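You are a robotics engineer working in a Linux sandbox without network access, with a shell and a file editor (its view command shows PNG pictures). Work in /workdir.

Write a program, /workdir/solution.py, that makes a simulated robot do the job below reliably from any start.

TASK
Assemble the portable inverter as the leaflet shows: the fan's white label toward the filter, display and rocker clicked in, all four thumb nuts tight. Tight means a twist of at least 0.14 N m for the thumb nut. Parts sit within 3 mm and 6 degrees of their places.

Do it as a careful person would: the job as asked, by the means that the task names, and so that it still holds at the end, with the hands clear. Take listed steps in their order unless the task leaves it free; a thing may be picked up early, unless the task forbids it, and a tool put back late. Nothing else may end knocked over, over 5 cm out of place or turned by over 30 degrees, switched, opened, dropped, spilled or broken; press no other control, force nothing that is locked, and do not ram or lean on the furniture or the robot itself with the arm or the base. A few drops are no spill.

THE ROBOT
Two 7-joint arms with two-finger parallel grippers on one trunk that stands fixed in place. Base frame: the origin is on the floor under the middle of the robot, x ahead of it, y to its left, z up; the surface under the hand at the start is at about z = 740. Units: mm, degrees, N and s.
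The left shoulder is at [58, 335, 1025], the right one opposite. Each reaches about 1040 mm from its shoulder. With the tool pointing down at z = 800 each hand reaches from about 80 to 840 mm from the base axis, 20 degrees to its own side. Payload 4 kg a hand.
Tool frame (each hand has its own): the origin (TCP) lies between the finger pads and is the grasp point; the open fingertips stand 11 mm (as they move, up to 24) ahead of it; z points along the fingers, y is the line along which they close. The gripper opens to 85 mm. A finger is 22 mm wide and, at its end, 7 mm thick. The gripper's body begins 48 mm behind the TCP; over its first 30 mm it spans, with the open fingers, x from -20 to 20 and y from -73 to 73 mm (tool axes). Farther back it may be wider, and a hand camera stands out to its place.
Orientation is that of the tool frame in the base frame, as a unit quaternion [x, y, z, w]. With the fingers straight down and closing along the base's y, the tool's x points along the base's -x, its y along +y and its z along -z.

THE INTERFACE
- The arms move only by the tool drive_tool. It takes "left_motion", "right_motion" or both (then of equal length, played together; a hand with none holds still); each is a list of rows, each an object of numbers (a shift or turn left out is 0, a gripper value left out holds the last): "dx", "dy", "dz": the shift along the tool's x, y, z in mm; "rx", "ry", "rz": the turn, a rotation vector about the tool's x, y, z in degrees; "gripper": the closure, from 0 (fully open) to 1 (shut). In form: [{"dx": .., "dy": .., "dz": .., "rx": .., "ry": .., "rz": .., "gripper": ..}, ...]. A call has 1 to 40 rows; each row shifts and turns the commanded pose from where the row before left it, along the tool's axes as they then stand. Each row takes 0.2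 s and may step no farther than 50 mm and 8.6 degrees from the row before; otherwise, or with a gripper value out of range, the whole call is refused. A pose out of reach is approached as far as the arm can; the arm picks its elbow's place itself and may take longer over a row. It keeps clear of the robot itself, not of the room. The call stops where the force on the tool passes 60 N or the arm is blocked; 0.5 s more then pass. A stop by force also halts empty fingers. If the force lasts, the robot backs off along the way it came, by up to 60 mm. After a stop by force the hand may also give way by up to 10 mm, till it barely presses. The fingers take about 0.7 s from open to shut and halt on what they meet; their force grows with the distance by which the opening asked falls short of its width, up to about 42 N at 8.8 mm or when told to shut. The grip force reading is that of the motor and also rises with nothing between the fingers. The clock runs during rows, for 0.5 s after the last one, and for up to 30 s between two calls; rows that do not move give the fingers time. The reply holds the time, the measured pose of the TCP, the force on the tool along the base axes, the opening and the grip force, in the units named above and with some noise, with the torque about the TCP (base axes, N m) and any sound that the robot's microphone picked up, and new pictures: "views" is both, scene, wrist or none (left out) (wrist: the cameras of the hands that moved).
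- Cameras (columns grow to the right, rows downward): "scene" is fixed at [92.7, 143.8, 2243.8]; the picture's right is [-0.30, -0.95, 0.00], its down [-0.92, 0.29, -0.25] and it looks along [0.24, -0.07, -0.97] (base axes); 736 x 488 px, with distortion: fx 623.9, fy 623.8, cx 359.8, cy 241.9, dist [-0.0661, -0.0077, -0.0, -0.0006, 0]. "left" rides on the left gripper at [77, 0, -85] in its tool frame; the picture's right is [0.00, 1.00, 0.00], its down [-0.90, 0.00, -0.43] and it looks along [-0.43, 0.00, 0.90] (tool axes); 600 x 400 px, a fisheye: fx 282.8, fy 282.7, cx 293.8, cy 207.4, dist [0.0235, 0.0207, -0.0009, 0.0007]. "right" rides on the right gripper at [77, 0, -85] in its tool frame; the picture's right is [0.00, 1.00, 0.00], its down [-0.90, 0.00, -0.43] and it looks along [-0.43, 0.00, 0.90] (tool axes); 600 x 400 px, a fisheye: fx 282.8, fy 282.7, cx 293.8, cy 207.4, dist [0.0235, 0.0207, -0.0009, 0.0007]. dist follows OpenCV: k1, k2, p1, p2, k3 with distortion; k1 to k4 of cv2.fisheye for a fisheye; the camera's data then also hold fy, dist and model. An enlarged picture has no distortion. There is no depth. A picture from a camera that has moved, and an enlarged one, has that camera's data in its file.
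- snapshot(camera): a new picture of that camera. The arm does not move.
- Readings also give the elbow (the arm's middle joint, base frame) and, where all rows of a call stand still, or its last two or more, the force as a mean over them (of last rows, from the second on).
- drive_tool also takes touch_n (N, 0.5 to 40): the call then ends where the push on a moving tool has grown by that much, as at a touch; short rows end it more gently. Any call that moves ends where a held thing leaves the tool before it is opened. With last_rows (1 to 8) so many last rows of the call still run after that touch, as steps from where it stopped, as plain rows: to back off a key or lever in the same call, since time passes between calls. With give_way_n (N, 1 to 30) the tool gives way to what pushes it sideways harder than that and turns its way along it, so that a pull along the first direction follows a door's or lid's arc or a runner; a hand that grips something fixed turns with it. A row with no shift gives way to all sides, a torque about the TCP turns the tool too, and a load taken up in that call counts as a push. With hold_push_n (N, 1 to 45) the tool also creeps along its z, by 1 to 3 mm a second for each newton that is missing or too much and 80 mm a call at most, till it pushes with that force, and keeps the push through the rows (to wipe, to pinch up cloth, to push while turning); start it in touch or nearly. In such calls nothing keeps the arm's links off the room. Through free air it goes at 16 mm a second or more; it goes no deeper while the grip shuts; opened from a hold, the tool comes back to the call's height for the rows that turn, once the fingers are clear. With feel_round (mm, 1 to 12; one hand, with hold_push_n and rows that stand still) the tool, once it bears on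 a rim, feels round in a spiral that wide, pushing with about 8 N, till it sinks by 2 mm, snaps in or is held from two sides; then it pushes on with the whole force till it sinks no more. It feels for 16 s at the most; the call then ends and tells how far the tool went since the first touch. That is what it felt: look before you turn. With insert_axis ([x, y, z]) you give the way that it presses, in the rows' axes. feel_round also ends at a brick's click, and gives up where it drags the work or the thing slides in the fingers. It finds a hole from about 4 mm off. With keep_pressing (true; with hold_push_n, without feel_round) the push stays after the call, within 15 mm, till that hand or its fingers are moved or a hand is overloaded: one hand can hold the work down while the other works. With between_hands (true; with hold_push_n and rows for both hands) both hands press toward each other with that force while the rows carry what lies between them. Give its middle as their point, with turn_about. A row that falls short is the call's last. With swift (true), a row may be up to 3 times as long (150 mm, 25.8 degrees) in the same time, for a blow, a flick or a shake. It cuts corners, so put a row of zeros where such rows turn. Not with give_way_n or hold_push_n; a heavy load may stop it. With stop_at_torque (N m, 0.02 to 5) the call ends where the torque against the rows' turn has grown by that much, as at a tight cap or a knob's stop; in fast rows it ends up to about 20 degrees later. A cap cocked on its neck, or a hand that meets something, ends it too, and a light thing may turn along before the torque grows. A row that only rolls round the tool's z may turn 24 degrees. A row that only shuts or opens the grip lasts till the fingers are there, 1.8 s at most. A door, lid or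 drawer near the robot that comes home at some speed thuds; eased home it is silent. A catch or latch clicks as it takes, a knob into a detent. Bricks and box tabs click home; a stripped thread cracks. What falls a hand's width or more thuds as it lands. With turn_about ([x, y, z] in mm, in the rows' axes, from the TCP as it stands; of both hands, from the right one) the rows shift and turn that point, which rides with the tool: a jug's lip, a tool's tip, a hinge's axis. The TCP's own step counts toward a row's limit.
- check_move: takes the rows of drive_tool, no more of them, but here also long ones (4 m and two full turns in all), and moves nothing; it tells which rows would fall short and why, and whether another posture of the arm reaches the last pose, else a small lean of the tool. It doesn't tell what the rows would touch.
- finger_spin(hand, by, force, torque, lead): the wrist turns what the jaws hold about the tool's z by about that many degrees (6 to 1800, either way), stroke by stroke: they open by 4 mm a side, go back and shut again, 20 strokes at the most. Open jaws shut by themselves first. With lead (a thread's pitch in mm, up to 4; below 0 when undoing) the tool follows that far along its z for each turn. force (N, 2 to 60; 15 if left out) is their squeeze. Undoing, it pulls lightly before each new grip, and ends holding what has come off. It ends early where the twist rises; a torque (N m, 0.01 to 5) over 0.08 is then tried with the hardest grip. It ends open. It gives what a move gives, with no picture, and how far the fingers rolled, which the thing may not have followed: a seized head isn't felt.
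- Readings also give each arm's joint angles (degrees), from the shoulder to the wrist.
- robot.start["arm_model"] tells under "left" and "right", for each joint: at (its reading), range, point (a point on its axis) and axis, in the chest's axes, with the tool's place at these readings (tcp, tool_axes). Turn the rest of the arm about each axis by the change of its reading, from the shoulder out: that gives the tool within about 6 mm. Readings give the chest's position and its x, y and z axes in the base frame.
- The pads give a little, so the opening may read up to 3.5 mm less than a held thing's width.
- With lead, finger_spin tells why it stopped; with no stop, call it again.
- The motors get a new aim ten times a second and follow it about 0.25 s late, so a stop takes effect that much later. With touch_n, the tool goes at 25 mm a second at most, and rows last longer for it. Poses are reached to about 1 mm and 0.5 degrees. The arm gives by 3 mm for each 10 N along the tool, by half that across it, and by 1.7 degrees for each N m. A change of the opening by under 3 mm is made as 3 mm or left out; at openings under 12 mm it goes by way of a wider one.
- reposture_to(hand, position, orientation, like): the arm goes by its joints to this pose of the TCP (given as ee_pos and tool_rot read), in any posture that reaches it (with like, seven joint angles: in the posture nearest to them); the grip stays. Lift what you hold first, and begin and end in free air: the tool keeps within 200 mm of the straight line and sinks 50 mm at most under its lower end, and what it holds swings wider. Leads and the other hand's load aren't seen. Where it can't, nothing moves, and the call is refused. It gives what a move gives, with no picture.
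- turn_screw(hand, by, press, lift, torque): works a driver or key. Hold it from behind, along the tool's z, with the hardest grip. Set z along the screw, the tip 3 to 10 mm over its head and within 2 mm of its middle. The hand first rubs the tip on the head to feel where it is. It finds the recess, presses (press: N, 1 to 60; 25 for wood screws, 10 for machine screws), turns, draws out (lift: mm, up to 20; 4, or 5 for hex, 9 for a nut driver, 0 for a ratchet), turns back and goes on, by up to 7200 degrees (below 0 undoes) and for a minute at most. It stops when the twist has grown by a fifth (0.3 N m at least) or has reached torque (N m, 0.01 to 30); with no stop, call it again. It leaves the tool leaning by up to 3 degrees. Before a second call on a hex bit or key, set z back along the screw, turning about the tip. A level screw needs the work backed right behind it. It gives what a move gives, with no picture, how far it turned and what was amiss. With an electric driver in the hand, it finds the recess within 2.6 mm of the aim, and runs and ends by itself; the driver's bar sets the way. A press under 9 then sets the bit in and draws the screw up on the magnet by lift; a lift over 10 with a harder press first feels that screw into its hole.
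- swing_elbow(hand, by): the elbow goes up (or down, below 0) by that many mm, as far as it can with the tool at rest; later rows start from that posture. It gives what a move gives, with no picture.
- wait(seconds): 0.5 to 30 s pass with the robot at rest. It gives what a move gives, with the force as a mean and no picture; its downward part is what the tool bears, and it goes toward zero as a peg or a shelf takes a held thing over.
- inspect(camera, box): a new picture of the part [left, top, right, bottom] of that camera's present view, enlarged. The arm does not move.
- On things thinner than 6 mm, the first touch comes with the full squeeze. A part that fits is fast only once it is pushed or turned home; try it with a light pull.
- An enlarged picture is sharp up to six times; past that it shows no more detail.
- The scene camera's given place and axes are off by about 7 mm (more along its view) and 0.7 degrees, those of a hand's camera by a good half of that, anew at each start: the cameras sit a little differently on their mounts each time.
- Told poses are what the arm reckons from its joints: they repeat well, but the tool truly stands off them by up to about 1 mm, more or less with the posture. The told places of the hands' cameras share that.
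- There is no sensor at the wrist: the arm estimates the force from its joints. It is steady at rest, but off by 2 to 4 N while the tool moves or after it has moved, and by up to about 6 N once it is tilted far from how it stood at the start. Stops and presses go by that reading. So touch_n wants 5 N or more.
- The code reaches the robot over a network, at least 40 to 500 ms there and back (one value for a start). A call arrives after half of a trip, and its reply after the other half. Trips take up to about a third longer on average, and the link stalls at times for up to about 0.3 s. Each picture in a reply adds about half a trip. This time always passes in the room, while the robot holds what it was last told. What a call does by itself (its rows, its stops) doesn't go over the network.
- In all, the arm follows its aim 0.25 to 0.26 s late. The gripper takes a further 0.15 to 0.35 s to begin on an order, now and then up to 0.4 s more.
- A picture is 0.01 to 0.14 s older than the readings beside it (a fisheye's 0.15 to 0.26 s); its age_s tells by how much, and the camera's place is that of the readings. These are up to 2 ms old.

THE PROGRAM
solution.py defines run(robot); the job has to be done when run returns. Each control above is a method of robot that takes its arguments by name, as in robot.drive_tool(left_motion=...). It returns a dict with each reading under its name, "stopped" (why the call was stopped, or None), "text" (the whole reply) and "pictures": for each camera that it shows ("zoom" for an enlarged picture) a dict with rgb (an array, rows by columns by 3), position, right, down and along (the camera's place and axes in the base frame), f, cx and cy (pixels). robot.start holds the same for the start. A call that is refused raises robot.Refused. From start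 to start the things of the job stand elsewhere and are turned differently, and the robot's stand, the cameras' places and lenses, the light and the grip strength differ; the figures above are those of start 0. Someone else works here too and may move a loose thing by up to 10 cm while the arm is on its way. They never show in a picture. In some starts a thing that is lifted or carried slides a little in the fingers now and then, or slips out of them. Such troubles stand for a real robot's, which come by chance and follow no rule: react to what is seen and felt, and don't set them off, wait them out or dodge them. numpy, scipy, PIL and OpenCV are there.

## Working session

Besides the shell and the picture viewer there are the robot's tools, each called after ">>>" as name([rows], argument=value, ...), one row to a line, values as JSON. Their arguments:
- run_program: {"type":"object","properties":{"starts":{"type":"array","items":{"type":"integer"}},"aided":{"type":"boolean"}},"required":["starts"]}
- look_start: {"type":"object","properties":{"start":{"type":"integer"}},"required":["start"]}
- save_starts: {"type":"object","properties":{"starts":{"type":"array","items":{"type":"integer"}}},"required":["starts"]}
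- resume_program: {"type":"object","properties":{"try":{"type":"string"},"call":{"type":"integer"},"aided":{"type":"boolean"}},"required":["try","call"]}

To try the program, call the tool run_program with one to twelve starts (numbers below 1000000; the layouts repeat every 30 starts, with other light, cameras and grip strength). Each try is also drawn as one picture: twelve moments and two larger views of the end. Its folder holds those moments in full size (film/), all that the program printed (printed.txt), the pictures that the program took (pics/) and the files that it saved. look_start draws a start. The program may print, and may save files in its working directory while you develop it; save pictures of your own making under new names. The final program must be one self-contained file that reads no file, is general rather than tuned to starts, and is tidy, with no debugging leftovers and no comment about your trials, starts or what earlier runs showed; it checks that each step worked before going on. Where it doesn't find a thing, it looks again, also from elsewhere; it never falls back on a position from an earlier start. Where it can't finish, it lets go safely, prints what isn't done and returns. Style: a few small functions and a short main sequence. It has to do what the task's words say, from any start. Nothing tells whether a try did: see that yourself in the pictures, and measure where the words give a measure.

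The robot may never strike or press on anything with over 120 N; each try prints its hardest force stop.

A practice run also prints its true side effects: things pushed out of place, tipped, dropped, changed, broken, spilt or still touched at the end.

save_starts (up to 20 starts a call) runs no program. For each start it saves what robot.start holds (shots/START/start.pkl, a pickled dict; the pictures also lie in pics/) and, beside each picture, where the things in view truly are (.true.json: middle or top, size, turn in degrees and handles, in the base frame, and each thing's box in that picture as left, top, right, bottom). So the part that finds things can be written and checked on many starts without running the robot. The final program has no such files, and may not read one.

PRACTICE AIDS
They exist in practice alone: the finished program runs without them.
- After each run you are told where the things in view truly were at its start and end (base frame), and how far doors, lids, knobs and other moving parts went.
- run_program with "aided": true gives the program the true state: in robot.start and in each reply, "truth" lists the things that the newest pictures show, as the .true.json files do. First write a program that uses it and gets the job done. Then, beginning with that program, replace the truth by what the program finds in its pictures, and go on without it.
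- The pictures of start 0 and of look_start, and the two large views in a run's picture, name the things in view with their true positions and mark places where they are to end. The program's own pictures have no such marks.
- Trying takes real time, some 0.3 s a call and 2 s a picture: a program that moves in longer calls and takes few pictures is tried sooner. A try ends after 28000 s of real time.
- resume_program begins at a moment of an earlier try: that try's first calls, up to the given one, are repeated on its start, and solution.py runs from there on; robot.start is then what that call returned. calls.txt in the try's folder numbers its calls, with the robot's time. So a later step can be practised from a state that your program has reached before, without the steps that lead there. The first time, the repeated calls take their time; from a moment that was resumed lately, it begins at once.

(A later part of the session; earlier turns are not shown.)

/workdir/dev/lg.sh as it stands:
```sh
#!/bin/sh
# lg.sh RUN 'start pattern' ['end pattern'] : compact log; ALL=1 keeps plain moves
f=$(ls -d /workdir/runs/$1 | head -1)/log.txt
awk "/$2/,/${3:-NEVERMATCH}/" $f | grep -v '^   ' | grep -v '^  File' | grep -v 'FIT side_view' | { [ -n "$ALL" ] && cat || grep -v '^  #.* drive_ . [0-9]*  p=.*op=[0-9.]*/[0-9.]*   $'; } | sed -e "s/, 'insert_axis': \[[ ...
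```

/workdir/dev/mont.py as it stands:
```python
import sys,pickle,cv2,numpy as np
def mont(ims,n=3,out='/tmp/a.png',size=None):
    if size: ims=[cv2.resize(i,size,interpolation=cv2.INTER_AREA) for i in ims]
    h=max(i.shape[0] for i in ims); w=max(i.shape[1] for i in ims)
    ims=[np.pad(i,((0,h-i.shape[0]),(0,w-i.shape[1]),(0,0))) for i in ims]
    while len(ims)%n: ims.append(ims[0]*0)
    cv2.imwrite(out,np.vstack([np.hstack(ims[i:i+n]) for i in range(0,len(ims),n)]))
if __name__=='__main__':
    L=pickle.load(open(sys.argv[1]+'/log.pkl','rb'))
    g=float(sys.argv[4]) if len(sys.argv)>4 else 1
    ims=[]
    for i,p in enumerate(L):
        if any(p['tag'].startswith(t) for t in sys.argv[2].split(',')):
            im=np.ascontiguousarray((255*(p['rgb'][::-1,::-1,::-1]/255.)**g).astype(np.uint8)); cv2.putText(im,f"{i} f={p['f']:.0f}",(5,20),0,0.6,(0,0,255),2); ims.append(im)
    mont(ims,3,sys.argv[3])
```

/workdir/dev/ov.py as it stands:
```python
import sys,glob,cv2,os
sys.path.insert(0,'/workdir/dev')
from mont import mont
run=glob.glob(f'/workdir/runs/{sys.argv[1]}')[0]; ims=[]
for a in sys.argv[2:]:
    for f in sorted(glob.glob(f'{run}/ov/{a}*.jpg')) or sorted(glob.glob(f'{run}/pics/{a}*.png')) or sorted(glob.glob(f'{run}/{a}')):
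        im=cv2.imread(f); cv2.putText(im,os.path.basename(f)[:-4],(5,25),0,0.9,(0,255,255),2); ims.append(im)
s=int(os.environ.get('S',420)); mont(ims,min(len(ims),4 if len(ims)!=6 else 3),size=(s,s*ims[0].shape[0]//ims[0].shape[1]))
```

>>> run_program(starts=[216,217,223,227,231,236,240,241])

```text
start 216: the program ran to its end; ended at 1443 s after 841 calls; force stops 0; side effects: none; picture: runs/030_start216/film.png
truly, at the start (base frame, mm): inverter chassis middle [514.0, 46.0, 786.0], turned -95.0 degrees; board rail middle [412.0, 48.0, 749.0], turned 83.0 degrees; board rail middle [353.0, 40.0, 749.0], turned 80.0 degrees; tested circuit board middle [372.0, 300.0, 764.0], turned -3.0 degrees; case fan middle [447.0, -169.0, 770.0], turned -56.0 degrees; air filter middle [600.0, -205.0, 777.0], turned -99.0 degrees; louvred end plate middle [423.0, -333.0, 744.0], turned -131.0 degrees; outlet end plate middle [607.0, -154.0, 785.0], turned -99.0 degrees; inverter cover middle [643.0, 392.0, 795.0], turned -14.0 degrees; thumb nut middle [320.0, -213.0, 746.0], turned 167.0 degrees; thumb nut middle [335.0, -91.0, 746.0], turned -123.0 degrees; thumb nut middle [389.0, -397.0, 746.0], turned 131.0 degrees; thumb nut middle [394.0, -226.0, 746.0], turned -44.0 degrees; display module middle [577.0, -339.0, 749.0], turned 100.0 degrees; power rocker middle [648.0, 30.0, 751.0], turned -158.0 degrees; plate stand middle [600.0, -205.0, 758.0], turned -99.0 degrees
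truly, at the end (base frame, mm): inverter chassis middle [513.0, 43.0, 786.0], turned -96.0 degrees; board rail middle [552.0, 47.0, 755.0], turned -96.0 degrees; board rail middle [474.0, 55.0, 755.0], turned 84.0 degrees; tested circuit board middle [513.0, 51.0, 778.0], turned 174.0 degrees; case fan middle [502.0, -52.0, 776.0], turned 18.0 degrees; air filter middle [500.0, -68.0, 776.0], turned -96.0 degrees; louvred end plate middle [498.0, -84.0, 784.0], turned -96.0 degrees; outlet end plate middle [525.0, 158.0, 784.0], turned -96.0 degrees; inverter cover middle [513.0, 44.0, 801.0], turned -96.0 degrees; thumb nut middle [450.0, -70.0, 835.0], turned -8.0 degrees; thumb nut middle [476.0, 167.0, 835.0], turned 68.0 degrees; thumb nut middle [575.0, 156.0, 835.0], turned -40.0 degrees; thumb nut middle [549.0, -80.0, 835.0], turned 139.0 degrees; display module middle [521.0, 123.0, 823.0], turned -96.0 degrees; power rocker middle [504.0, -36.0, 824.0], turned -96.0 degrees; plate stand middle [600.0, -205.0, 758.0], turned -99.0 degrees

start 217: the program ran to its end; ended at 1356 s after 797 calls; force stops 0; side effects: none; picture: runs/030_start217/film.png
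truly, at the start (base frame, mm): inverter chassis middle [570.0, 121.0, 786.0], turned -105.0 degrees; board rail middle [430.0, 143.0, 749.0], turned 88.0 degrees; board rail middle [358.0, 58.0, 749.0], turned 74.0 degrees; tested circuit board middle [388.0, 383.0, 764.0], turned 159.0 degrees; case fan middle [405.0, -102.0, 770.0], turned -91.0 degrees; air filter middle [561.0, -140.0, 777.0], turned -102.0 degrees; louvred end plate middle [568.0, -246.0, 755.0], turned -102.0 degrees; outlet end plate middle [571.0, -90.0, 785.0], turned -102.0 degrees; inverter cover middle [562.0, 439.0, 795.0], turned 89.0 degrees; thumb nut middle [663.0, -214.0, 746.0], turned -23.0 degrees; thumb nut middle [462.0, -336.0, 746.0], turned -121.0 degrees; thumb nut middle [426.0, 12.0, 746.0], turned 64.0 degrees; thumb nut middle [350.0, -159.0, 746.0], turned 147.0 degrees; display module middle [434.0, -212.0, 749.0], turned -88.0 degrees; power rocker middle [484.0, -434.0, 751.0], turned -8.0 degrees; plate stand middle [561.0, -140.0, 758.0], turned -102.0 degrees
truly, at the end (base frame, mm): inverter chassis middle [570.0, 121.0, 786.0], turned -105.0 degrees; board rail middle [611.0, 119.0, 755.0], turned -105.0 degrees; board rail middle [535.0, 139.0, 755.0], turned 75.0 degrees; tested circuit board middle [573.0, 129.0, 778.0], turned 165.0 degrees; case fan middle [545.0, 29.0, 776.0], turned 20.0 degrees; air filter middle [541.0, 12.0, 776.0], turned 75.0 degrees; louvred end plate middle [537.0, -2.0, 784.0], turned -105.0 degrees; outlet end plate middle [601.0, 233.0, 784.0], turned -105.0 degrees; inverter cover middle [571.0, 122.0, 801.0], turned -105.0 degrees; thumb nut middle [491.0, 20.0, 835.0], turned -164.0 degrees; thumb nut middle [649.0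, 223.0, 835.0], turned 82.0 degrees; thumb nut middle [587.0, -6.0, 835.0], turned -108.0 degrees; thumb nut middle [554.0, 249.0, 835.0], turned 25.0 degrees; display module middle [592.0, 199.0, 823.0], turned -105.0 degrees; power rocker middle [550.0, 45.0, 824.0], turned 75.0 degrees; plate stand middle [560.0, -140.0, 758.0], turned -102.0 degrees

start 223: the program ran to its end; ended at 1647 s after 873 calls; force stops 0; side effects: none; picture: runs/030_start223/film.png
truly, at the start (base frame, mm): inverter chassis middle [632.0, 148.0, 786.0], turned -93.0 degrees; board rail middle [502.0, 121.0, 749.0], turned -91.0 degrees; board rail middle [453.0, 109.0, 749.0], turned 96.0 degrees; tested circuit board middle [509.0, 439.0, 764.0], turned -177.0 degrees; case fan middle [535.0, -93.0, 770.0], turned -58.0 degrees; air filter middle [687.0, -155.0, 777.0], turned -66.0 degrees; louvred end plate middle [729.0, -248.0, 755.0], turned -66.0 degrees; outlet end plate middle [666.0, -108.0, 785.0], turned -66.0 degrees; inverter cover middle [723.0, 470.0, 795.0], turned 34.0 degrees; thumb nut middle [653.0, -20.0, 746.0], turned -16.0 degrees; thumb nut middle [497.0, -24.0, 746.0], turned -80.0 degrees; thumb nut middle [737.0, 103.0, 746.0], turned -176.0 degrees; thumb nut middle [452.0, -267.0, 746.0], turned 24.0 degrees; display module middle [463.0, -147.0, 749.0], turned 95.0 degrees; power rocker middle [583.0, -309.0, 751.0], turned 64.0 degrees; plate stand middle [687.0, -155.0, 758.0], turned -66.0 degrees
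truly, at the end (base frame, mm): inverter chassis middle [631.0, 148.0, 786.0], turned -93.0 degrees; board rail middle [671.0, 153.0, 755.0], turned -93.0 degrees; board rail middle [593.0, 157.0, 755.0], turned 87.0 degrees; tested circuit board middle [632.0, 155.0, 778.0], turned 177.0 degrees; case fan middle [627.0, 51.0, 776.0], turned 25.0 degrees; air filter middle [626.0, 35.0, 776.0], turned -93.0 degrees; louvred end plate middle [625.0, 20.0, 784.0], turned -93.0 degrees; outlet end plate middle [637.0, 263.0, 784.0], turned -93.0 degrees; inverter cover middle [632.0, 148.0, 801.0], turned -93.0 degrees; thumb nut middle [675.0, 26.0, 835.0], turned 173.0 degrees; thumb nut middle [576.0, 31.0, 835.0], turned 111.0 degrees; thumb nut middle [588.0, 269.0, 835.0], turned 105.0 degrees; thumb nut middle [687.0, 264.0, 835.0], turned -148.0 degrees; display module middle [637.0, 228.0, 823.0], turned 87.0 degrees; power rocker middle [628.0, 68.0, 824.0], turned -93.0 degrees; plate stand middle [687.0, -155.0, 758.0], turned -66.0 degrees

start 227: the program ran to its end; ended at 1433 s after 509 calls; force stops 0; side effects: none; picture: runs/030_start227/film.png
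truly, at the start (base frame, mm): inverter chassis middle [502.0, 98.0, 786.0], turned 86.0 degrees; board rail middle [339.0, 142.0, 749.0], turned -57.0 degrees; board rail middle [324.0, -39.0, 749.0], turned 105.0 degrees; tested circuit board middle [385.0, 440.0, 764.0], turned 10.0 degrees; case fan middle [426.0, -72.0, 770.0], turned -83.0 degrees; air filter middle [553.0, -164.0, 777.0], turned -82.0 degrees; louvred end plate middle [412.0, -184.0, 744.0], turned -159.0 degrees; outlet end plate middle [546.0, -113.0, 785.0], turned -82.0 degrees; inverter cover middle [529.0, 456.0, 795.0], turned -99.0 degrees; thumb nut middle [371.0, -154.0, 746.0], turned 78.0 degrees; thumb nut middle [372.0, -233.0, 746.0], turned -81.0 degrees; thumb nut middle [401.0, -314.0, 746.0], turned 162.0 degrees; thumb nut middle [598.0, -282.0, 746.0], turned 153.0 degrees; display module middle [326.0, -390.0, 749.0], turned -14.0 degrees; power rocker middle [618.0, 36.0, 751.0], turned 2.0 degrees; plate stand middle [553.0, -164.0, 758.0], turned -82.0 degrees
truly, at the end (base frame, mm): inverter chassis middle [502.0, 98.0, 786.0], turned 86.0 degrees; board rail middle [463.0, 93.0, 755.0], turned 86.0 degrees; board rail middle [541.0, 87.0, 755.0], turned -94.0 degrees; tested circuit board middle [385.0, 440.0, 764.0], turned 10.0 degrees; case fan middle [510.0, 194.0, 776.0], turned -129.0 degrees; air filter middle [567.0, -59.0, 749.0], turned 97.0 degrees; louvred end plate middle [412.0, -184.0, 744.0], turned -159.0 degrees; outlet end plate middle [546.0, -113.0, 785.0], turned -82.0 degrees; inverter cover middle [529.0, 456.0, 795.0], turned -99.0 degrees; thumb nut middle [371.0, -154.0, 746.0], turned 78.0 degrees; thumb nut middle [372.0, -233.0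, 746.0], turned -81.0 degrees; thumb nut middle [401.0, -314.0, 746.0], turned 162.0 degrees; thumb nut middle [598.0, -282.0, 746.0], turned 153.0 degrees; display module middle [326.0, -390.0, 749.0], turned -14.0 degrees; power rocker middle [618.0, 36.0, 751.0], turned 2.0 degrees; plate stand middle [553.0, -164.0, 758.0], turned -82.0 degrees

start 231: the program ran to its end; ended at 2315 s after 962 calls; force stops 0; side effects: none; picture: runs/030_start231/film.png
truly, at the start (base frame, mm): inverter chassis middle [658.0, 13.0, 786.0], turned -119.0 degrees; board rail middle [423.0, 20.0, 749.0], turned -100.0 degrees; board rail middle [492.0, 62.0, 749.0], turned 101.0 degrees; tested circuit board middle [518.0, 333.0, 764.0], turned -168.0 degrees; case fan middle [486.0, -118.0, 770.0], turned -79.0 degrees; air filter middle [705.0, -231.0, 777.0], turned -92.0 degrees; louvred end plate middle [772.0, -281.0, 769.0], turned -130.0 degrees; outlet end plate middle [707.0, -179.0, 785.0], turned -92.0 degrees; inverter cover middle [658.0, 313.0, 795.0], turned -93.0 degrees; thumb nut middle [584.0, -442.0, 746.0], turned -179.0 degrees; thumb nut middle [520.0, -266.0, 746.0], turned 89.0 degrees; thumb nut middle [554.0, -385.0, 746.0], turned -129.0 degrees; thumb nut middle [495.0, -351.0, 746.0], turned -83.0 degrees; display module middle [577.0, -221.0, 749.0], turned 110.0 degrees; power rocker middle [498.0, -485.0, 751.0], turned 69.0 degrees; plate stand middle [705.0, -231.0, 758.0], turned -92.0 degrees
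truly, at the end (base frame, mm): inverter chassis middle [644.0, 28.0, 786.0], turned -107.0 degrees; board rail middle [608.0, 47.0, 755.0], turned 73.0 degrees; board rail middle [683.0, 24.0, 755.0], turned -107.0 degrees; tested circuit board middle [645.0, 35.0, 778.0], turned 163.0 degrees; case fan middle [615.0, -64.0, 776.0], turned 8.0 degrees; louvred end plate middle [606.0, -95.0, 784.0], turned -107.0 degrees; outlet end plate middle [677.0, 138.0, 784.0], turned -107.0 degrees; inverter cover middle [644.0, 28.0, 801.0], turned -107.0 degrees; thumb nut middle [726.0, 127.0, 835.0], turned 40.0 degrees; thumb nut middle [656.0, -101.0, 835.0], turned -82.0 degrees; thumb nut middle [561.0, -72.0, 835.0], turned 94.0 degrees; thumb nut middle [631.0, 156.0, 835.0], turned 100.0 degrees; display module middle [668.0, 105.0, 823.0], turned 73.0 degrees; power rocker middle [621.0, -48.0, 824.0], turned 72.0 degrees; plate stand middle [705.0, -231.0, 758.0], turned -92.0 degrees

start 236: the program ran to its end; ended at 1118 s after 691 calls; force stops 0; side effects: none; picture: runs/030_start236/film.png
truly, at the start (base frame, mm): inverter chassis middle [653.0, 146.0, 786.0], turned -99.0 degrees; board rail middle [767.0, 65.0, 749.0], turned 84.0 degrees; board rail middle [482.0, 201.0, 749.0], turned -150.0 degrees; tested circuit board middle [513.0, 429.0, 764.0], turned -33.0 degrees; case fan middle [610.0, -47.0, 770.0], turned -90.0 degrees; air filter middle [661.0, -197.0, 777.0], turned -111.0 degrees; louvred end plate middle [618.0, -281.0, 747.0], turned -90.0 degrees; outlet end plate middle [679.0, -149.0, 785.0], turned -111.0 degrees; inverter cover middle [694.0, 439.0, 795.0], turned -83.0 degrees; thumb nut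 middle [544.0, -79.0, 746.0], turned 61.0 degrees; thumb nut middle [471.0, -28.0, 746.0], turned -156.0 degrees; thumb nut middle [632.0, -375.0, 746.0], turned 97.0 degrees; thumb nut middle [541.0, -244.0, 746.0], turned -38.0 degrees; display module middle [525.0, -405.0, 749.0], turned -125.0 degrees; power rocker middle [531.0, 43.0, 751.0], turned 1.0 degrees; plate stand middle [661.0, -197.0, 758.0], turned -111.0 degrees
truly, at the end (base frame, mm): inverter chassis middle [653.0, 146.0, 786.0], turned -99.0 degrees; board rail middle [693.0, 148.0, 755.0], turned -99.0 degrees; board rail middle [616.0, 160.0, 755.0], turned 81.0 degrees; tested circuit board middle [655.0, 154.0, 778.0], turned 171.0 degrees; case fan middle [639.0, 52.0, 776.0], turned 23.0 degrees; air filter middle [636.0, 35.0, 776.0], turned -99.0 degrees; louvred end plate middle [634.0, 20.0, 784.0], turned -99.0 degrees; outlet end plate middle [671.0, 260.0, 784.0], turned -99.0 degrees; inverter cover middle [654.0, 146.0, 801.0], turned -99.0 degrees; thumb nut middle [684.0, 21.0, 835.0], turned -107.0 degrees; thumb nut middle [623.0, 271.0, 835.0], turned 35.0 degrees; thumb nut middle [721.0, 256.0, 835.0], turned -73.0 degrees; thumb nut middle [586.0, 36.0, 835.0], turned -177.0 degrees; display module middle [666.0, 226.0, 823.0], turned -99.0 degrees; power rocker middle [642.0, 67.0, 824.0], turned 81.0 degrees; plate stand middle [660.0, -198.0, 758.0], turned -111.0 degrees

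start 240: the program ran to its end; ended at 1294 s after 696 calls; force stops 0; side effects: none; picture: runs/030_start240/film.png
truly, at the start (base frame, mm): inverter chassis middle [554.0, 138.0, 786.0], turned 87.0 degrees; board rail middle [412.0, 138.0, 749.0], turned -87.0 degrees; board rail middle [334.0, 100.0, 749.0], turned 89.0 degrees; tested circuit board middle [404.0, 331.0, 764.0], turned -2.0 degrees; case fan middle [435.0, -29.0, 770.0], turned -77.0 degrees; air filter middle [568.0, -98.0, 777.0], turned -84.0 degrees; louvred end plate middle [420.0, -391.0, 750.0], turned -37.0 degrees; outlet end plate middle [562.0, -47.0, 785.0], turned -84.0 degrees; inverter cover middle [532.0, 483.0, 795.0], turned -89.0 degrees; thumb nut middle [470.0, -88.0, 746.0], turned 20.0 degrees; thumb nut middle [425.0, -221.0, 746.0], turned -69.0 degrees; thumb nut middle [355.0, -143.0, 746.0], turned 72.0 degrees; thumb nut middle [645.0, -269.0, 746.0], turned 38.0 degrees; display module middle [488.0, -247.0, 749.0], turned 30.0 degrees; power rocker middle [353.0, -187.0, 751.0], turned -89.0 degrees; plate stand middle [568.0, -98.0, 758.0], turned -84.0 degrees
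truly, at the end (base frame, mm): inverter chassis middle [554.0, 138.0, 786.0], turned 87.0 degrees; board rail middle [515.0, 132.0, 755.0], turned 87.0 degrees; board rail middle [593.0, 128.0, 755.0], turned -93.0 degrees; tested circuit board middle [553.0, 130.0, 778.0], turned -3.0 degrees; case fan middle [559.0, 234.0, 776.0], turned -158.0 degrees; air filter middle [560.0, 250.0, 776.0], turned -93.0 degrees; louvred end plate middle [561.0, 266.0, 784.0], turned 87.0 degrees; outlet end plate middle [548.0, 23.0, 784.0], turned 87.0 degrees; inverter cover middle [554.0, 139.0, 801.0], turned 87.0 degrees; thumb nut middle [511.0, 260.0, 835.0], turned -151.0 degrees; thumb nut middle [499.0, 22.0, 835.0], turned 114.0 degrees; thumb nut middle [609.0, 255.0, 835.0], turned -98.0 degrees; thumb nut middle [598.0, 17.0, 835.0], turned -100.0 degrees; display module middle [550.0, 59.0, 823.0], turned -93.0 degrees; power rocker middle [558.0, 218.0, 824.0], turned 87.0 degrees; plate stand middle [568.0, -98.0, 758.0], turned -84.0 degrees

start 241: the program ran to its end; ended at 1934 s after 865 calls; force stops 0; side effects: none; picture: runs/030_start241/film.png
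truly, at the start (base frame, mm): inverter chassis middle [645.0, -20.0, 786.0], turned 83.0 degrees; board rail middle [539.0, -79.0, 749.0], turned -86.0 degrees; board rail middle [472.0, -13.0, 749.0], turned -88.0 degrees; tested circuit board middle [468.0, 280.0, 764.0], turned -1.0 degrees; case fan middle [520.0, -237.0, 770.0], turned -75.0 degrees; air filter middle [637.0, -277.0, 777.0], turned -94.0 degrees; louvred end plate middle [722.0, -271.0, 755.0], turned -4.0 degrees; outlet end plate middle [640.0, -225.0, 785.0], turned -94.0 degrees; inverter cover middle [657.0, 312.0, 795.0], turned 117.0 degrees; thumb nut middle [586.0, -509.0, 746.0], turned -3.0 degrees; thumb nut middle [721.0, -441.0, 746.0], turned -48.0 degrees; thumb nut middle [512.0, -477.0, 746.0], turned -74.0 degrees; thumb nut middle [517.0, -404.0, 746.0], turned 130.0 degrees; display module middle [527.0, -546.0, 749.0], turned -8.0 degrees; power rocker middle [501.0, -322.0, 751.0], turned -120.0 degrees; plate stand middle [637.0, -277.0, 758.0], turned -94.0 degrees
truly, at the end (base frame, mm): inverter chassis middle [646.0, -20.0, 786.0], turned 83.0 degrees; board rail middle [606.0, -23.0, 755.0], turned 83.0 degrees; board rail middle [683.0, -33.0, 755.0], turned -98.0 degrees; tested circuit board middle [645.0, -28.0, 778.0], turned -8.0 degrees; case fan middle [658.0, 75.0, 776.0], turned 155.0 degrees; air filter middle [660.0, 91.0, 776.0], turned -97.0 degrees; louvred end plate middle [662.0, 107.0, 784.0], turned 83.0 degrees; outlet end plate middle [631.0, -135.0, 784.0], turned 83.0 degrees; inverter cover middle [646.0, -20.0, 801.0], turned 83.0 degrees; thumb nut middle [581.0, -132.0, 835.0], turned -142.0 degrees; thumb nut middle [679.0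, -145.0, 835.0], turned 170.0 degrees; thumb nut middle [710.0, 91.0, 835.0], turned 112.0 degrees; thumb nut middle [612.0, 104.0, 835.0], turned -41.0 degrees; display module middle [636.0, -100.0, 823.0], turned -97.0 degrees; power rocker middle [657.0, 59.0, 824.0], turned -97.0 degrees; plate stand middle [637.0, -277.0, 758.0], turned -94.0 degrees
```

```bash
cd /workdir && Q=1 python dev/sum.py '030*'
```

```text
## 030_start216 L6
rail@85 [l16 t0] !feel H(0.5,-1.1,-0.3) E(-0.8,-2.5) | fan@128 [r20 t0] !feel !NOT-IN(0.3,0.4,0.5) !feel H(0.9,-0.5,1.8) E(2.5,2.2) E(-0.1,-0.4) | louvre@353 [r2 t48] !LEFT !the fingers did not close on the louvre <take_hold>reach_for>close_on> | louvre@398 [r2 t49] !LEFT !the fingers did not close on the louvre <take_hold>reach_for>close_on> | nut@703 [r22 t4] !there is no place to put the nut down <WHERE persist>mount>set_aside> | !The inverter is assembled. | !== END call=841 t=1443.2 real=1665 cpu=158
## 030_start217 L7
nut@544 [r22 t15] [l22 t0] !~'thud' !LEFT !the nut slipped from the fingers <feel_to>drive>call> | nut@692 [r22 t0] [l22 t0] !the nut is not where it should be <reach_for>look_at>refit> | !The inverter is assembled. | !== END call=797 t=1355.8 real=1520 cpu=123
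## 030_start223 L13
rocker@469 [r31 t0] !the rocker is not where it should be <reach_for>look_at>refit> | nut@564 [l22 t0] !the nut is not where it should be <reach_for>look_at>refit> | nut@615 [l22 t0] !the nut is not where it should be <reach_for>look_at>refit> | !The inverter is assembled. | !== END call=871 t=1646.5 real=1833 cpu=235
## 030_start227 L17
filter@235 [l3 t0] !~'thud' !LEFT !the filter slipped from the fingers <travel>swing_to>call> | filter@287 !no hand gets at the filter and its place <WHERE persist>mount>fetch> | filter@350 !no hand gets at the filter and its place <WHERE persist>mount>fetch> | filter@381 !no hand gets at the filter and its place <WHERE persist>mount>fetch> | filter@444 !no hand gets at the filter and its place <WHERE persist>mount>fetch> | filter@507 !no hand gets at the filter and its place <WHERE persist>mount>fetch> | !Not done: filter, board, outlet, louvre, cover, display, rocker, nut, nut, nut, nut | !== END call=509 t=1432.9 real=1524 cpu=422
## 030_start231 L21
rail@102 [l16 t0] !the rail is not where it should be <reach_for>look_at>refit> | fan@193 [r20 t0] !LEFT !the fan slipped from the fingers <feel_to>drive>call> | fan@239 [r60 t45] !the fan lies another way than it seemed <take_hold>reach_for>look_at> | fan@271 [r60 t45] !LEFT !the fan did not get to the table <regrip>relocate>put_down> | board@416 [l51 t0] !LEFT !the board slipped from the fingers <feel_to>drive>call> | rocker@701 [r31 t0] !feel ~'snap' H(-2.1,0.5,-2.2) E(-0.4,-1.7) | !The inverter is assembled. | !== END call=962 t=2314.5 real=2348 cpu=306
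## 030_start236 L26
!The inverter is assembled. | !== END call=691 t=1118.3 real=1318 cpu=116
## 030_start240 L0
!The inverter is assembled. | !== END call=696 t=1293.4 real=1433 cpu=106
## 030_start241 L1
louvre@273 [r58 t4] [l58 t45] !LEFT !the louvre slipped from the fingers <travel>swing_to>call> | louvre@381 !the louvre is not in sight <WHERE persist>mount>fetch> | !The inverter is assembled. | !== END call=865 t=1933.3 real=2098 cpu=327
```

```bash
cd /workdir; grep -E 'HUNT|CLOSE|STEP|Trouble' runs/030_start227/log.txt | cut -c1-150 | head -50; ls runs/030_start227/ov | grep hunt | tr '\n' ' '
```

```text
CLOSE left [505.35  99.93 785.5 ] 11
CLOSE right [505.35  99.93 785.5 ] 30
HUNT louvre 41
CLOSE right [ 412.63 -183.89  744.66] 41
HUNTED louvre (array([ 412., -184.,  745.]), array([-0.95, -0.  ,  0.31]))
HUNT nut 48
CLOSE left [734.6  326.29 750.3 ] 48
CLOSE right [827. -96. 794.] 55
CLOSE right [767. -90. 800.] 63
HUNTED nut None
HUNT nut 90
CLOSE right [657.57 -75.96 750.3 ] 90
CLOSE left [839.  15. 800.] 97
CLOSE right [821. -33. 800.] 104
HUNTED nut None
== STEP 0 rail call=111 t=407.3 real=455 cpu=137
== STEP 1 rail call=148 t=483.3 real=522 cpu=141
== STEP 2 fan call=192 t=556.5 real=594 cpu=146
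== STEP 3 filter call=235 t=633.2 real=673 cpu=152
Trouble: the filter slipped from the fingers
HUNT filter 273
CLOSE right [570.18 -59.32 741.9 ] 273
HUNTED filter (array([567., -59., 747.]), array([-1.  , -0.02, -0.01]))
HUNT nut 280
CLOSE left [733.15 323.22 750.3 ] 280
CLOSE left [905.  81. 746.] 287
HUNTED nut (array([737., 321., 750.]), array([0., 1., 0.]))
== STEP 3 filter call=287 t=769.9 real=815 cpu=190
Trouble: no hand gets at the filter and its place
HUNT nut 309
CLOSE left [733.74 327.15 750.3 ] 309
CLOSE left [905.  30. 746.] 316
HUNTED nut None
HUNT nut 336
CLOSE right [653.97 -76.74 750.3 ] 336
CLOSE left [896.  36. 746.] 343
CLOSE left [736.74 320.95 750.3 ] 343
HUNTED nut None
== STEP 3 filter call=350 t=958.9 real=1029 cpu=259
Trouble: no hand gets at the filter and its place
HUNT nut 374
CLOSE left [732.75 322.5  750.3 ] 374
CLOSE right [887.  -3. 758.] 381
CLOSE left [902.  54. 746.] 381
HUNTED nut (array([732., 321., 750.]), array([ 0., -1.,  0.]))
== STEP 3 filter call=381 t=1046.2 real=1115 cpu=284
Trouble: no hand gets at the filter and its place
HUNT nut 403
CLOSE left [740.43 325.02 750.3 ] 403
CLOSE left [908.  33. 746.] 410
044_hunt.jpg 047_hunt.jpg 051_hunt.jpg 054_hunt.jpg 058_hunt.jpg 062_hunt.jpg 066_hunt.jpg 069_hunt.jpg 093_hunt.jpg 096_hunt.jpg 100_hunt.jpg 103_hunt.jpg 107_hunt.jpg 110_hunt.jpg 276_hunt.jpg 279_hunt.jpg 283_hunt.jpg 286_hunt.jpg 312_hunt.jpg 315_hunt.jpg 339_hunt.jpg 342_hunt.jpg 346_hunt.jpg 349_hunt.jpg 377_hunt.jpg 380_hunt.jpg 406_hunt.jpg 409_hunt.jpg 433_hunt.jpg 436_hunt.jpg 440_hunt.jpg 443_hunt.jpg 471_hunt.jpg 474_hunt.jpg 478_hunt.jpg 481_hunt.jpg 503_hunt.jpg 506_hunt.jpg 
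```

```bash
cd /workdir && S=480 python dev/ov.py '030_start227' 044_h 047_h 276_h 279_h 283_h 286_h 093_h 058_h
```

```text
(no output)
```

View /tmp/a.png

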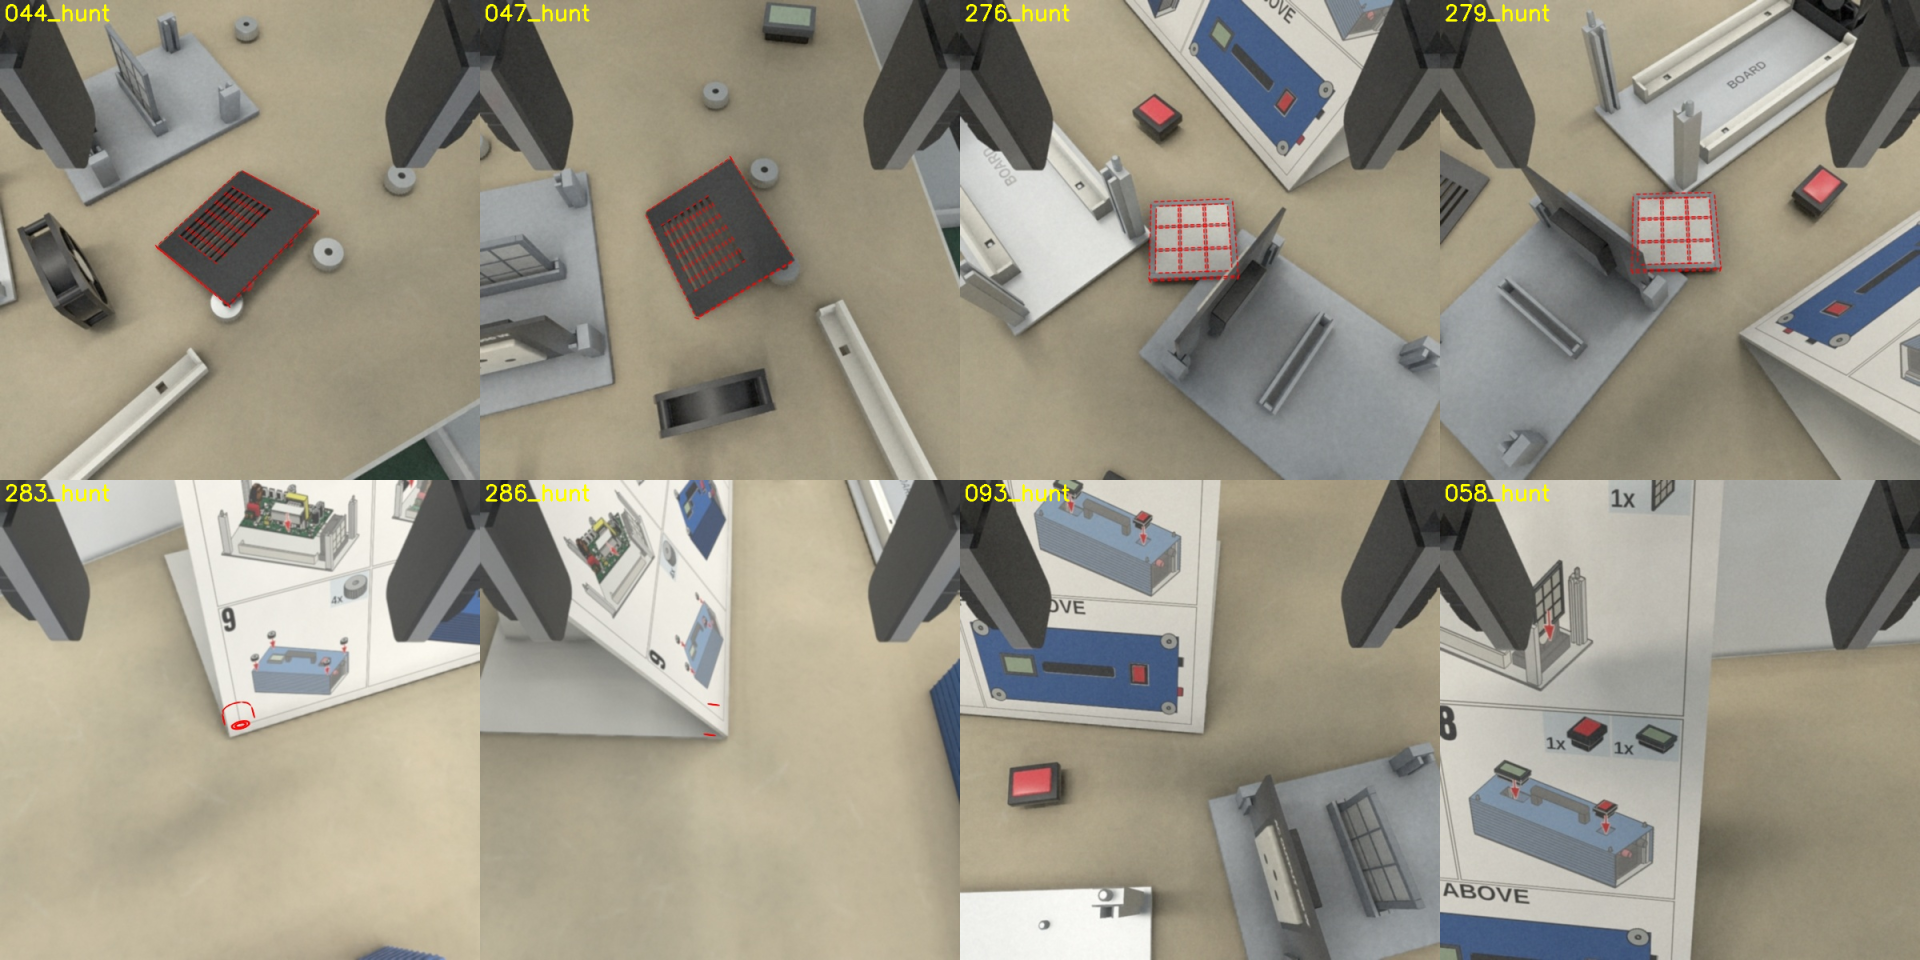

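```bash
cd /workdir && dev/lg.sh '030_start216' 'call=703' 'Trouble' | grep -v repost | tail -8; echo; dev/lg.sh '030_start231' 'call=239' 'STEP 3' | grep -v repost | grep -v SURVEY | cut -c1-170 | head -48; echo; dev/lg.sh '030_start241' 'call=273' 'STEP 7' | grep -E 'HUNT|CLOSE|TAKE|STEP|Trou'
```

```text
 FIT refit nut v[713] s=0.89 c=0.88 n=[96] d=[ 0.06 -0.29 0. 0. 0. 0. ]
 FIT refit nut v[713] s=0.28 c=0.79 n=[94] d=[-0.31 0.81 0. 0. 0. -0. ]
 #715 t=1210.2 drive_ r 7 T8.0 p=[320.8, -211.9, 765.5] F=[0.1, -0.3, -0.9] op=30.8/0.0 
 FIT refit chassis v[721] s=0.77 c=0.86 n=[265] d=[-0.1 -0.74 -0. 0. 0. -0.46]
 FIT find_place ? v[723] s=0.66 c=0.00 n=[32] d=[ 0.21 -0.18 0. 0. 0. -0. ]
 FIT refit nut v[725, 727] s=0.91 c=0.86 n=[67, 85] d=[ 1.17 0.69 3.57 -0.01 -0.23 -0. ]
 FIT refit nut v[725, 727] s=0.40 c=0.67 n=[76, 85] d=[ 0.4 -0.16 -0.93 -1.06 -2.4 -0.02]
Trouble: there is no place to put the nut down

== STEP 2 fan call=239 t=705.2 real=667 cpu=139
TAKE fan right w=60 tilt=45 cost=7.1 lean=0 grip=[-14.12 0. 55.12 0. 135. 0. ]
 FIT refit fan v[243] s=0.76 c=0.35 n=[183] d=[ 0. 0.43 -0.39 0.04 0. -0. ]
 FIT refit fan v[243] s=0.67 c=0.92 n=[172] d=[ 0. -0.43 -0.38 -0.04 -0. -0. ]
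Trouble: the fan lies another way than it seemed
WHERE persist > mount > fetch > regrip > relocate > pick_up > take_hold > reach_for > look_at
HUNT louvre 264
CLOSE right [ 771.47 -281.18 769.15] 264
HUNTED louvre (array([ 772., -281., 770.]), array([-0.74, 0.66, 0.17]))
== STEP 2 fan call=271 t=852.4 real=800 cpu=178
TAKE fan right w=60 tilt=45 cost=15.1 lean=0 grip=[ 12.12 0. 55.12 166.3 0. -68.88]
 FIT refit fan v[275] s=0.67 c=0.92 n=[172] d=[ 0. -0.75 -0.19 -0.07 -0. -0. ]
 FIT refit fan v[275] s=0.77 c=0.35 n=[183] d=[ 0. 0.75 -0.19 0.07 0. -0. ]
 FIT refit fan v[279] s=0.64 c=0.93 n=[164] d=[ 0. 0.18 -0.12 -0.01 -0. -0. ]
 FIT refit fan v[279] s=0.73 c=0.38 n=[175] d=[ 0. -0.18 -0.13 0. 0. -0. ]
 #281 t=886.9 drive_ r 7 T8.0 p=[493.1, -155.0, 762.0] F=[-0.1, -3.1, 0.5] op=69.2/0.0 
 FIT refit fan v[287] s=0.66 c=0.47 n=[135] d=[ 0.36 -0.32 0.29 -0.08 -0.11 0.16]
 FIT refit fan v[287] s=0.80 c=0.90 n=[143] d=[-0.4 0.32 0.28 0.02 0.09 0.19]
 #288 t=911.7 drive_ r 30 p=[464.3, -6.7, 879.5] F=[0.2, 0.3, 1.3] op=50.4/0.1 STOP stopped in row 15 (right hand): the held thing left the tool
 #289 t=913.7 drive_ r 32 T8.0 p=[465.0, -5.6, 871.9] F=[-0.8, -1.9, 1.7] op=50.4/0.0 right hand out of reach, approached as far as the arm can: row 4 (row 4: joint 6 at 
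Trouble: the fan did not get to the table
WHERE persist > mount > fetch > regrip > relocate > put_down
 #290 t=914.9 drive_ r 5 p=[463.6, -5.9, 883.5] F=[0.4, -0.8, 0.5] op=50.4/0.0 right hand out of reach, approached as far as the arm can: row 1 (row 1: joint 6 at its end
 #291 t=916.2 drive_ r 15 p=[463.9, -6.0, 883.7] F=[0.2, -0.5, 0.2] op=50.4/0.0 right hand out of reach, approached as far as the arm can: row 1 (row 1: joint 6 at its en
 #292 t=917.3 drive_ r 15 p=[464.1, -6.3, 884.7] F=[0.3, -0.3, 0.1] op=50.4/0.1 right hand out of reach, approached as far as the arm can: row 1 (row 1: joint 6 at its en
HUNT louvre 316
CLOSE right [ 780.22 -286.47 739.04] 316
HUNTED louvre (array([ 772., -281., 769.]), array([-0.74, 0.66, 0.17]))
HUNT fan 323
CLOSE right [451.79 -4.09 770. ] 323
HUNTED fan (array([452., -4., 770.]), array([0., 0., 1.]))
== STEP 2 fan call=330 t=1058.1 real=999 cpu=224
TAKE fan right w=20 tilt=0 cost=0.5 lean=0 grip=[ 0. 0. 68.13 127.28 127.28 -0. ]
 FIT refit fan v[334] s=0.84 c=0.94 n=[114] d=[ 0.23 -0.22 0. 0. 0. -0.05]
 FIT refit fan v[334] s=0.84 c=0.95 n=[114] d=[-0.23 0.22 0. 0. 0. -0.05]
 FIT refit fan v[338] s=0.83 c=0.93 n=[129] d=[ 0.04 -0.09 0. 0. 0. 0.04]
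 FIT refit fan v[338] s=0.83 c=0.94 n=[129] d=[-0.04 0.09 0. 0. 0. 0.04]
 #340 t=1079.1 drive_ r 7 T8.0 p=[451.8, -3.8, 807.7] F=[-0.6, -0.9, 2.7] op=29.2/0.0 
 FIT refit chassis v[346] s=0.76 c=0.99 n=[425] d=[-0.74 -0.08 0. 0. 0. 0.02]
 FIT refit fan v[348, 350] s=0.73 c=0.95 n=[115, 148] d=[ 0.17 0.59 -1.12 -0.23 0.85 -0.16]
 FIT refit fan v[348, 350] s=0.69 c=0.38 n=[115, 143] d=[-0.16 -0.55 -1.06 0.2 -0.87 -0.18]
 #352 t=1105.6 drive_ r 17 T8.0 p=[614.2, -63.1, 831.7] F=[-0.6, -1.5, 1.7] op=19.6/41.7 
 FIT refit chassis v[354] s=0.75 c=1.00 n=[169] d=[ 0.61 -0.71 0. 0. -0. -0. ]
 FIT refit fan v[354, 356] s=0.69 c=0.96 n=[115, 147] d=[-0.03 -1.43 0.11 -0.15 -0.3 0.08]
 FIT refit fan v[354, 356] s=0.64 c=0.40 n=[115, 137] d=[0.02 1.44 0.13 0.2 0.3 0.1 ]
 #357 t=1112.6 drive_ r 1 T8.0 p=[614.2, -63.1, 832.0] F=[-0.7, -1.5, 1.7] op=19.6/40.9 
 #358 t=1115.0 drive_ r 7 T10 p=[614.9, -63.4, 822.0] F=[-1.4, 0.9, 1.1] op=19.6/41.2 
 #359 t=1116.2 drive_ r 1 T10 p=[614.9, -63.4, 822.1] F=[-1.7, 1.0, 0.9] op=19.6/40.9 

== STEP 6 louvre call=273 t=543.4 real=571 cpu=48
TAKE louvre right w=58.3 tilt=4 cost=2.3 lean=0 grip=[ 24.76 0. 62.3 -0. -90. -0. ]
TAKE louvre left w=58.3 tilt=45 cost=6.0 lean=0 grip=[ 26.89 0. 76.69 -0. -135. -0. ]
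Trouble: the louvre slipped from the fingers
HUNT louvre 333
CLOSE left [625.19 80.66 800. ] 333
CLOSE left [596. 36. 758.] 340
HUNTED louvre None
HUNT louvre 367
CLOSE left [625.19 80.66 800. ] 367
CLOSE left [596. 39. 746.] 374
HUNTED louvre None
== STEP 6 louvre call=381 t=886.0 real=938 cpu=163
Trouble: the louvre is not in sight
HUNT louvre 403
CLOSE left [625.19 80.66 800. ] 403
CLOSE left [596. 36. 758.] 410
HUNTED louvre None
HUNT louvre 437
CLOSE left [625.19 80.66 800. ] 437
CLOSE left [596. 39. 746.] 444
HUNTED louvre (array([603., 43., 760.]), array([-0.73, -0.06, 0.68]))
== STEP 6 louvre call=451 t=1150.8 real=1241 cpu=281
TAKE louvre left w=2.5 tilt=16 cost=60.4 lean=56 grip=[ 0. 5.13 88.16 119.27 -119.27 15.7 ]
== STEP 7 cover call=495 t=1236.7 real=1338 cpu=286
```

```bash
cd /workdir && ls runs/030_start231/ov | grep hunt | tr '\n' ' '; S=480 python dev/ov.py '030_start231' 243 279 287 348 && cp /tmp/a.png /tmp/b.png && S=480 python dev/ov.py '030_start241' 336_h 343_h 346_h 447_h
```

```text
045_hunt.jpg 048_hunt.jpg 140_hunt.jpg 143_hunt.jpg 147_hunt.jpg 150_hunt.jpg 235_hunt.jpg 238_hunt.jpg 267_hunt.jpg 270_hunt.jpg 319_hunt.jpg 322_hunt.jpg 326_hunt.jpg 329_hunt.jpg 458_hunt.jpg 461_hunt.jpg 
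```

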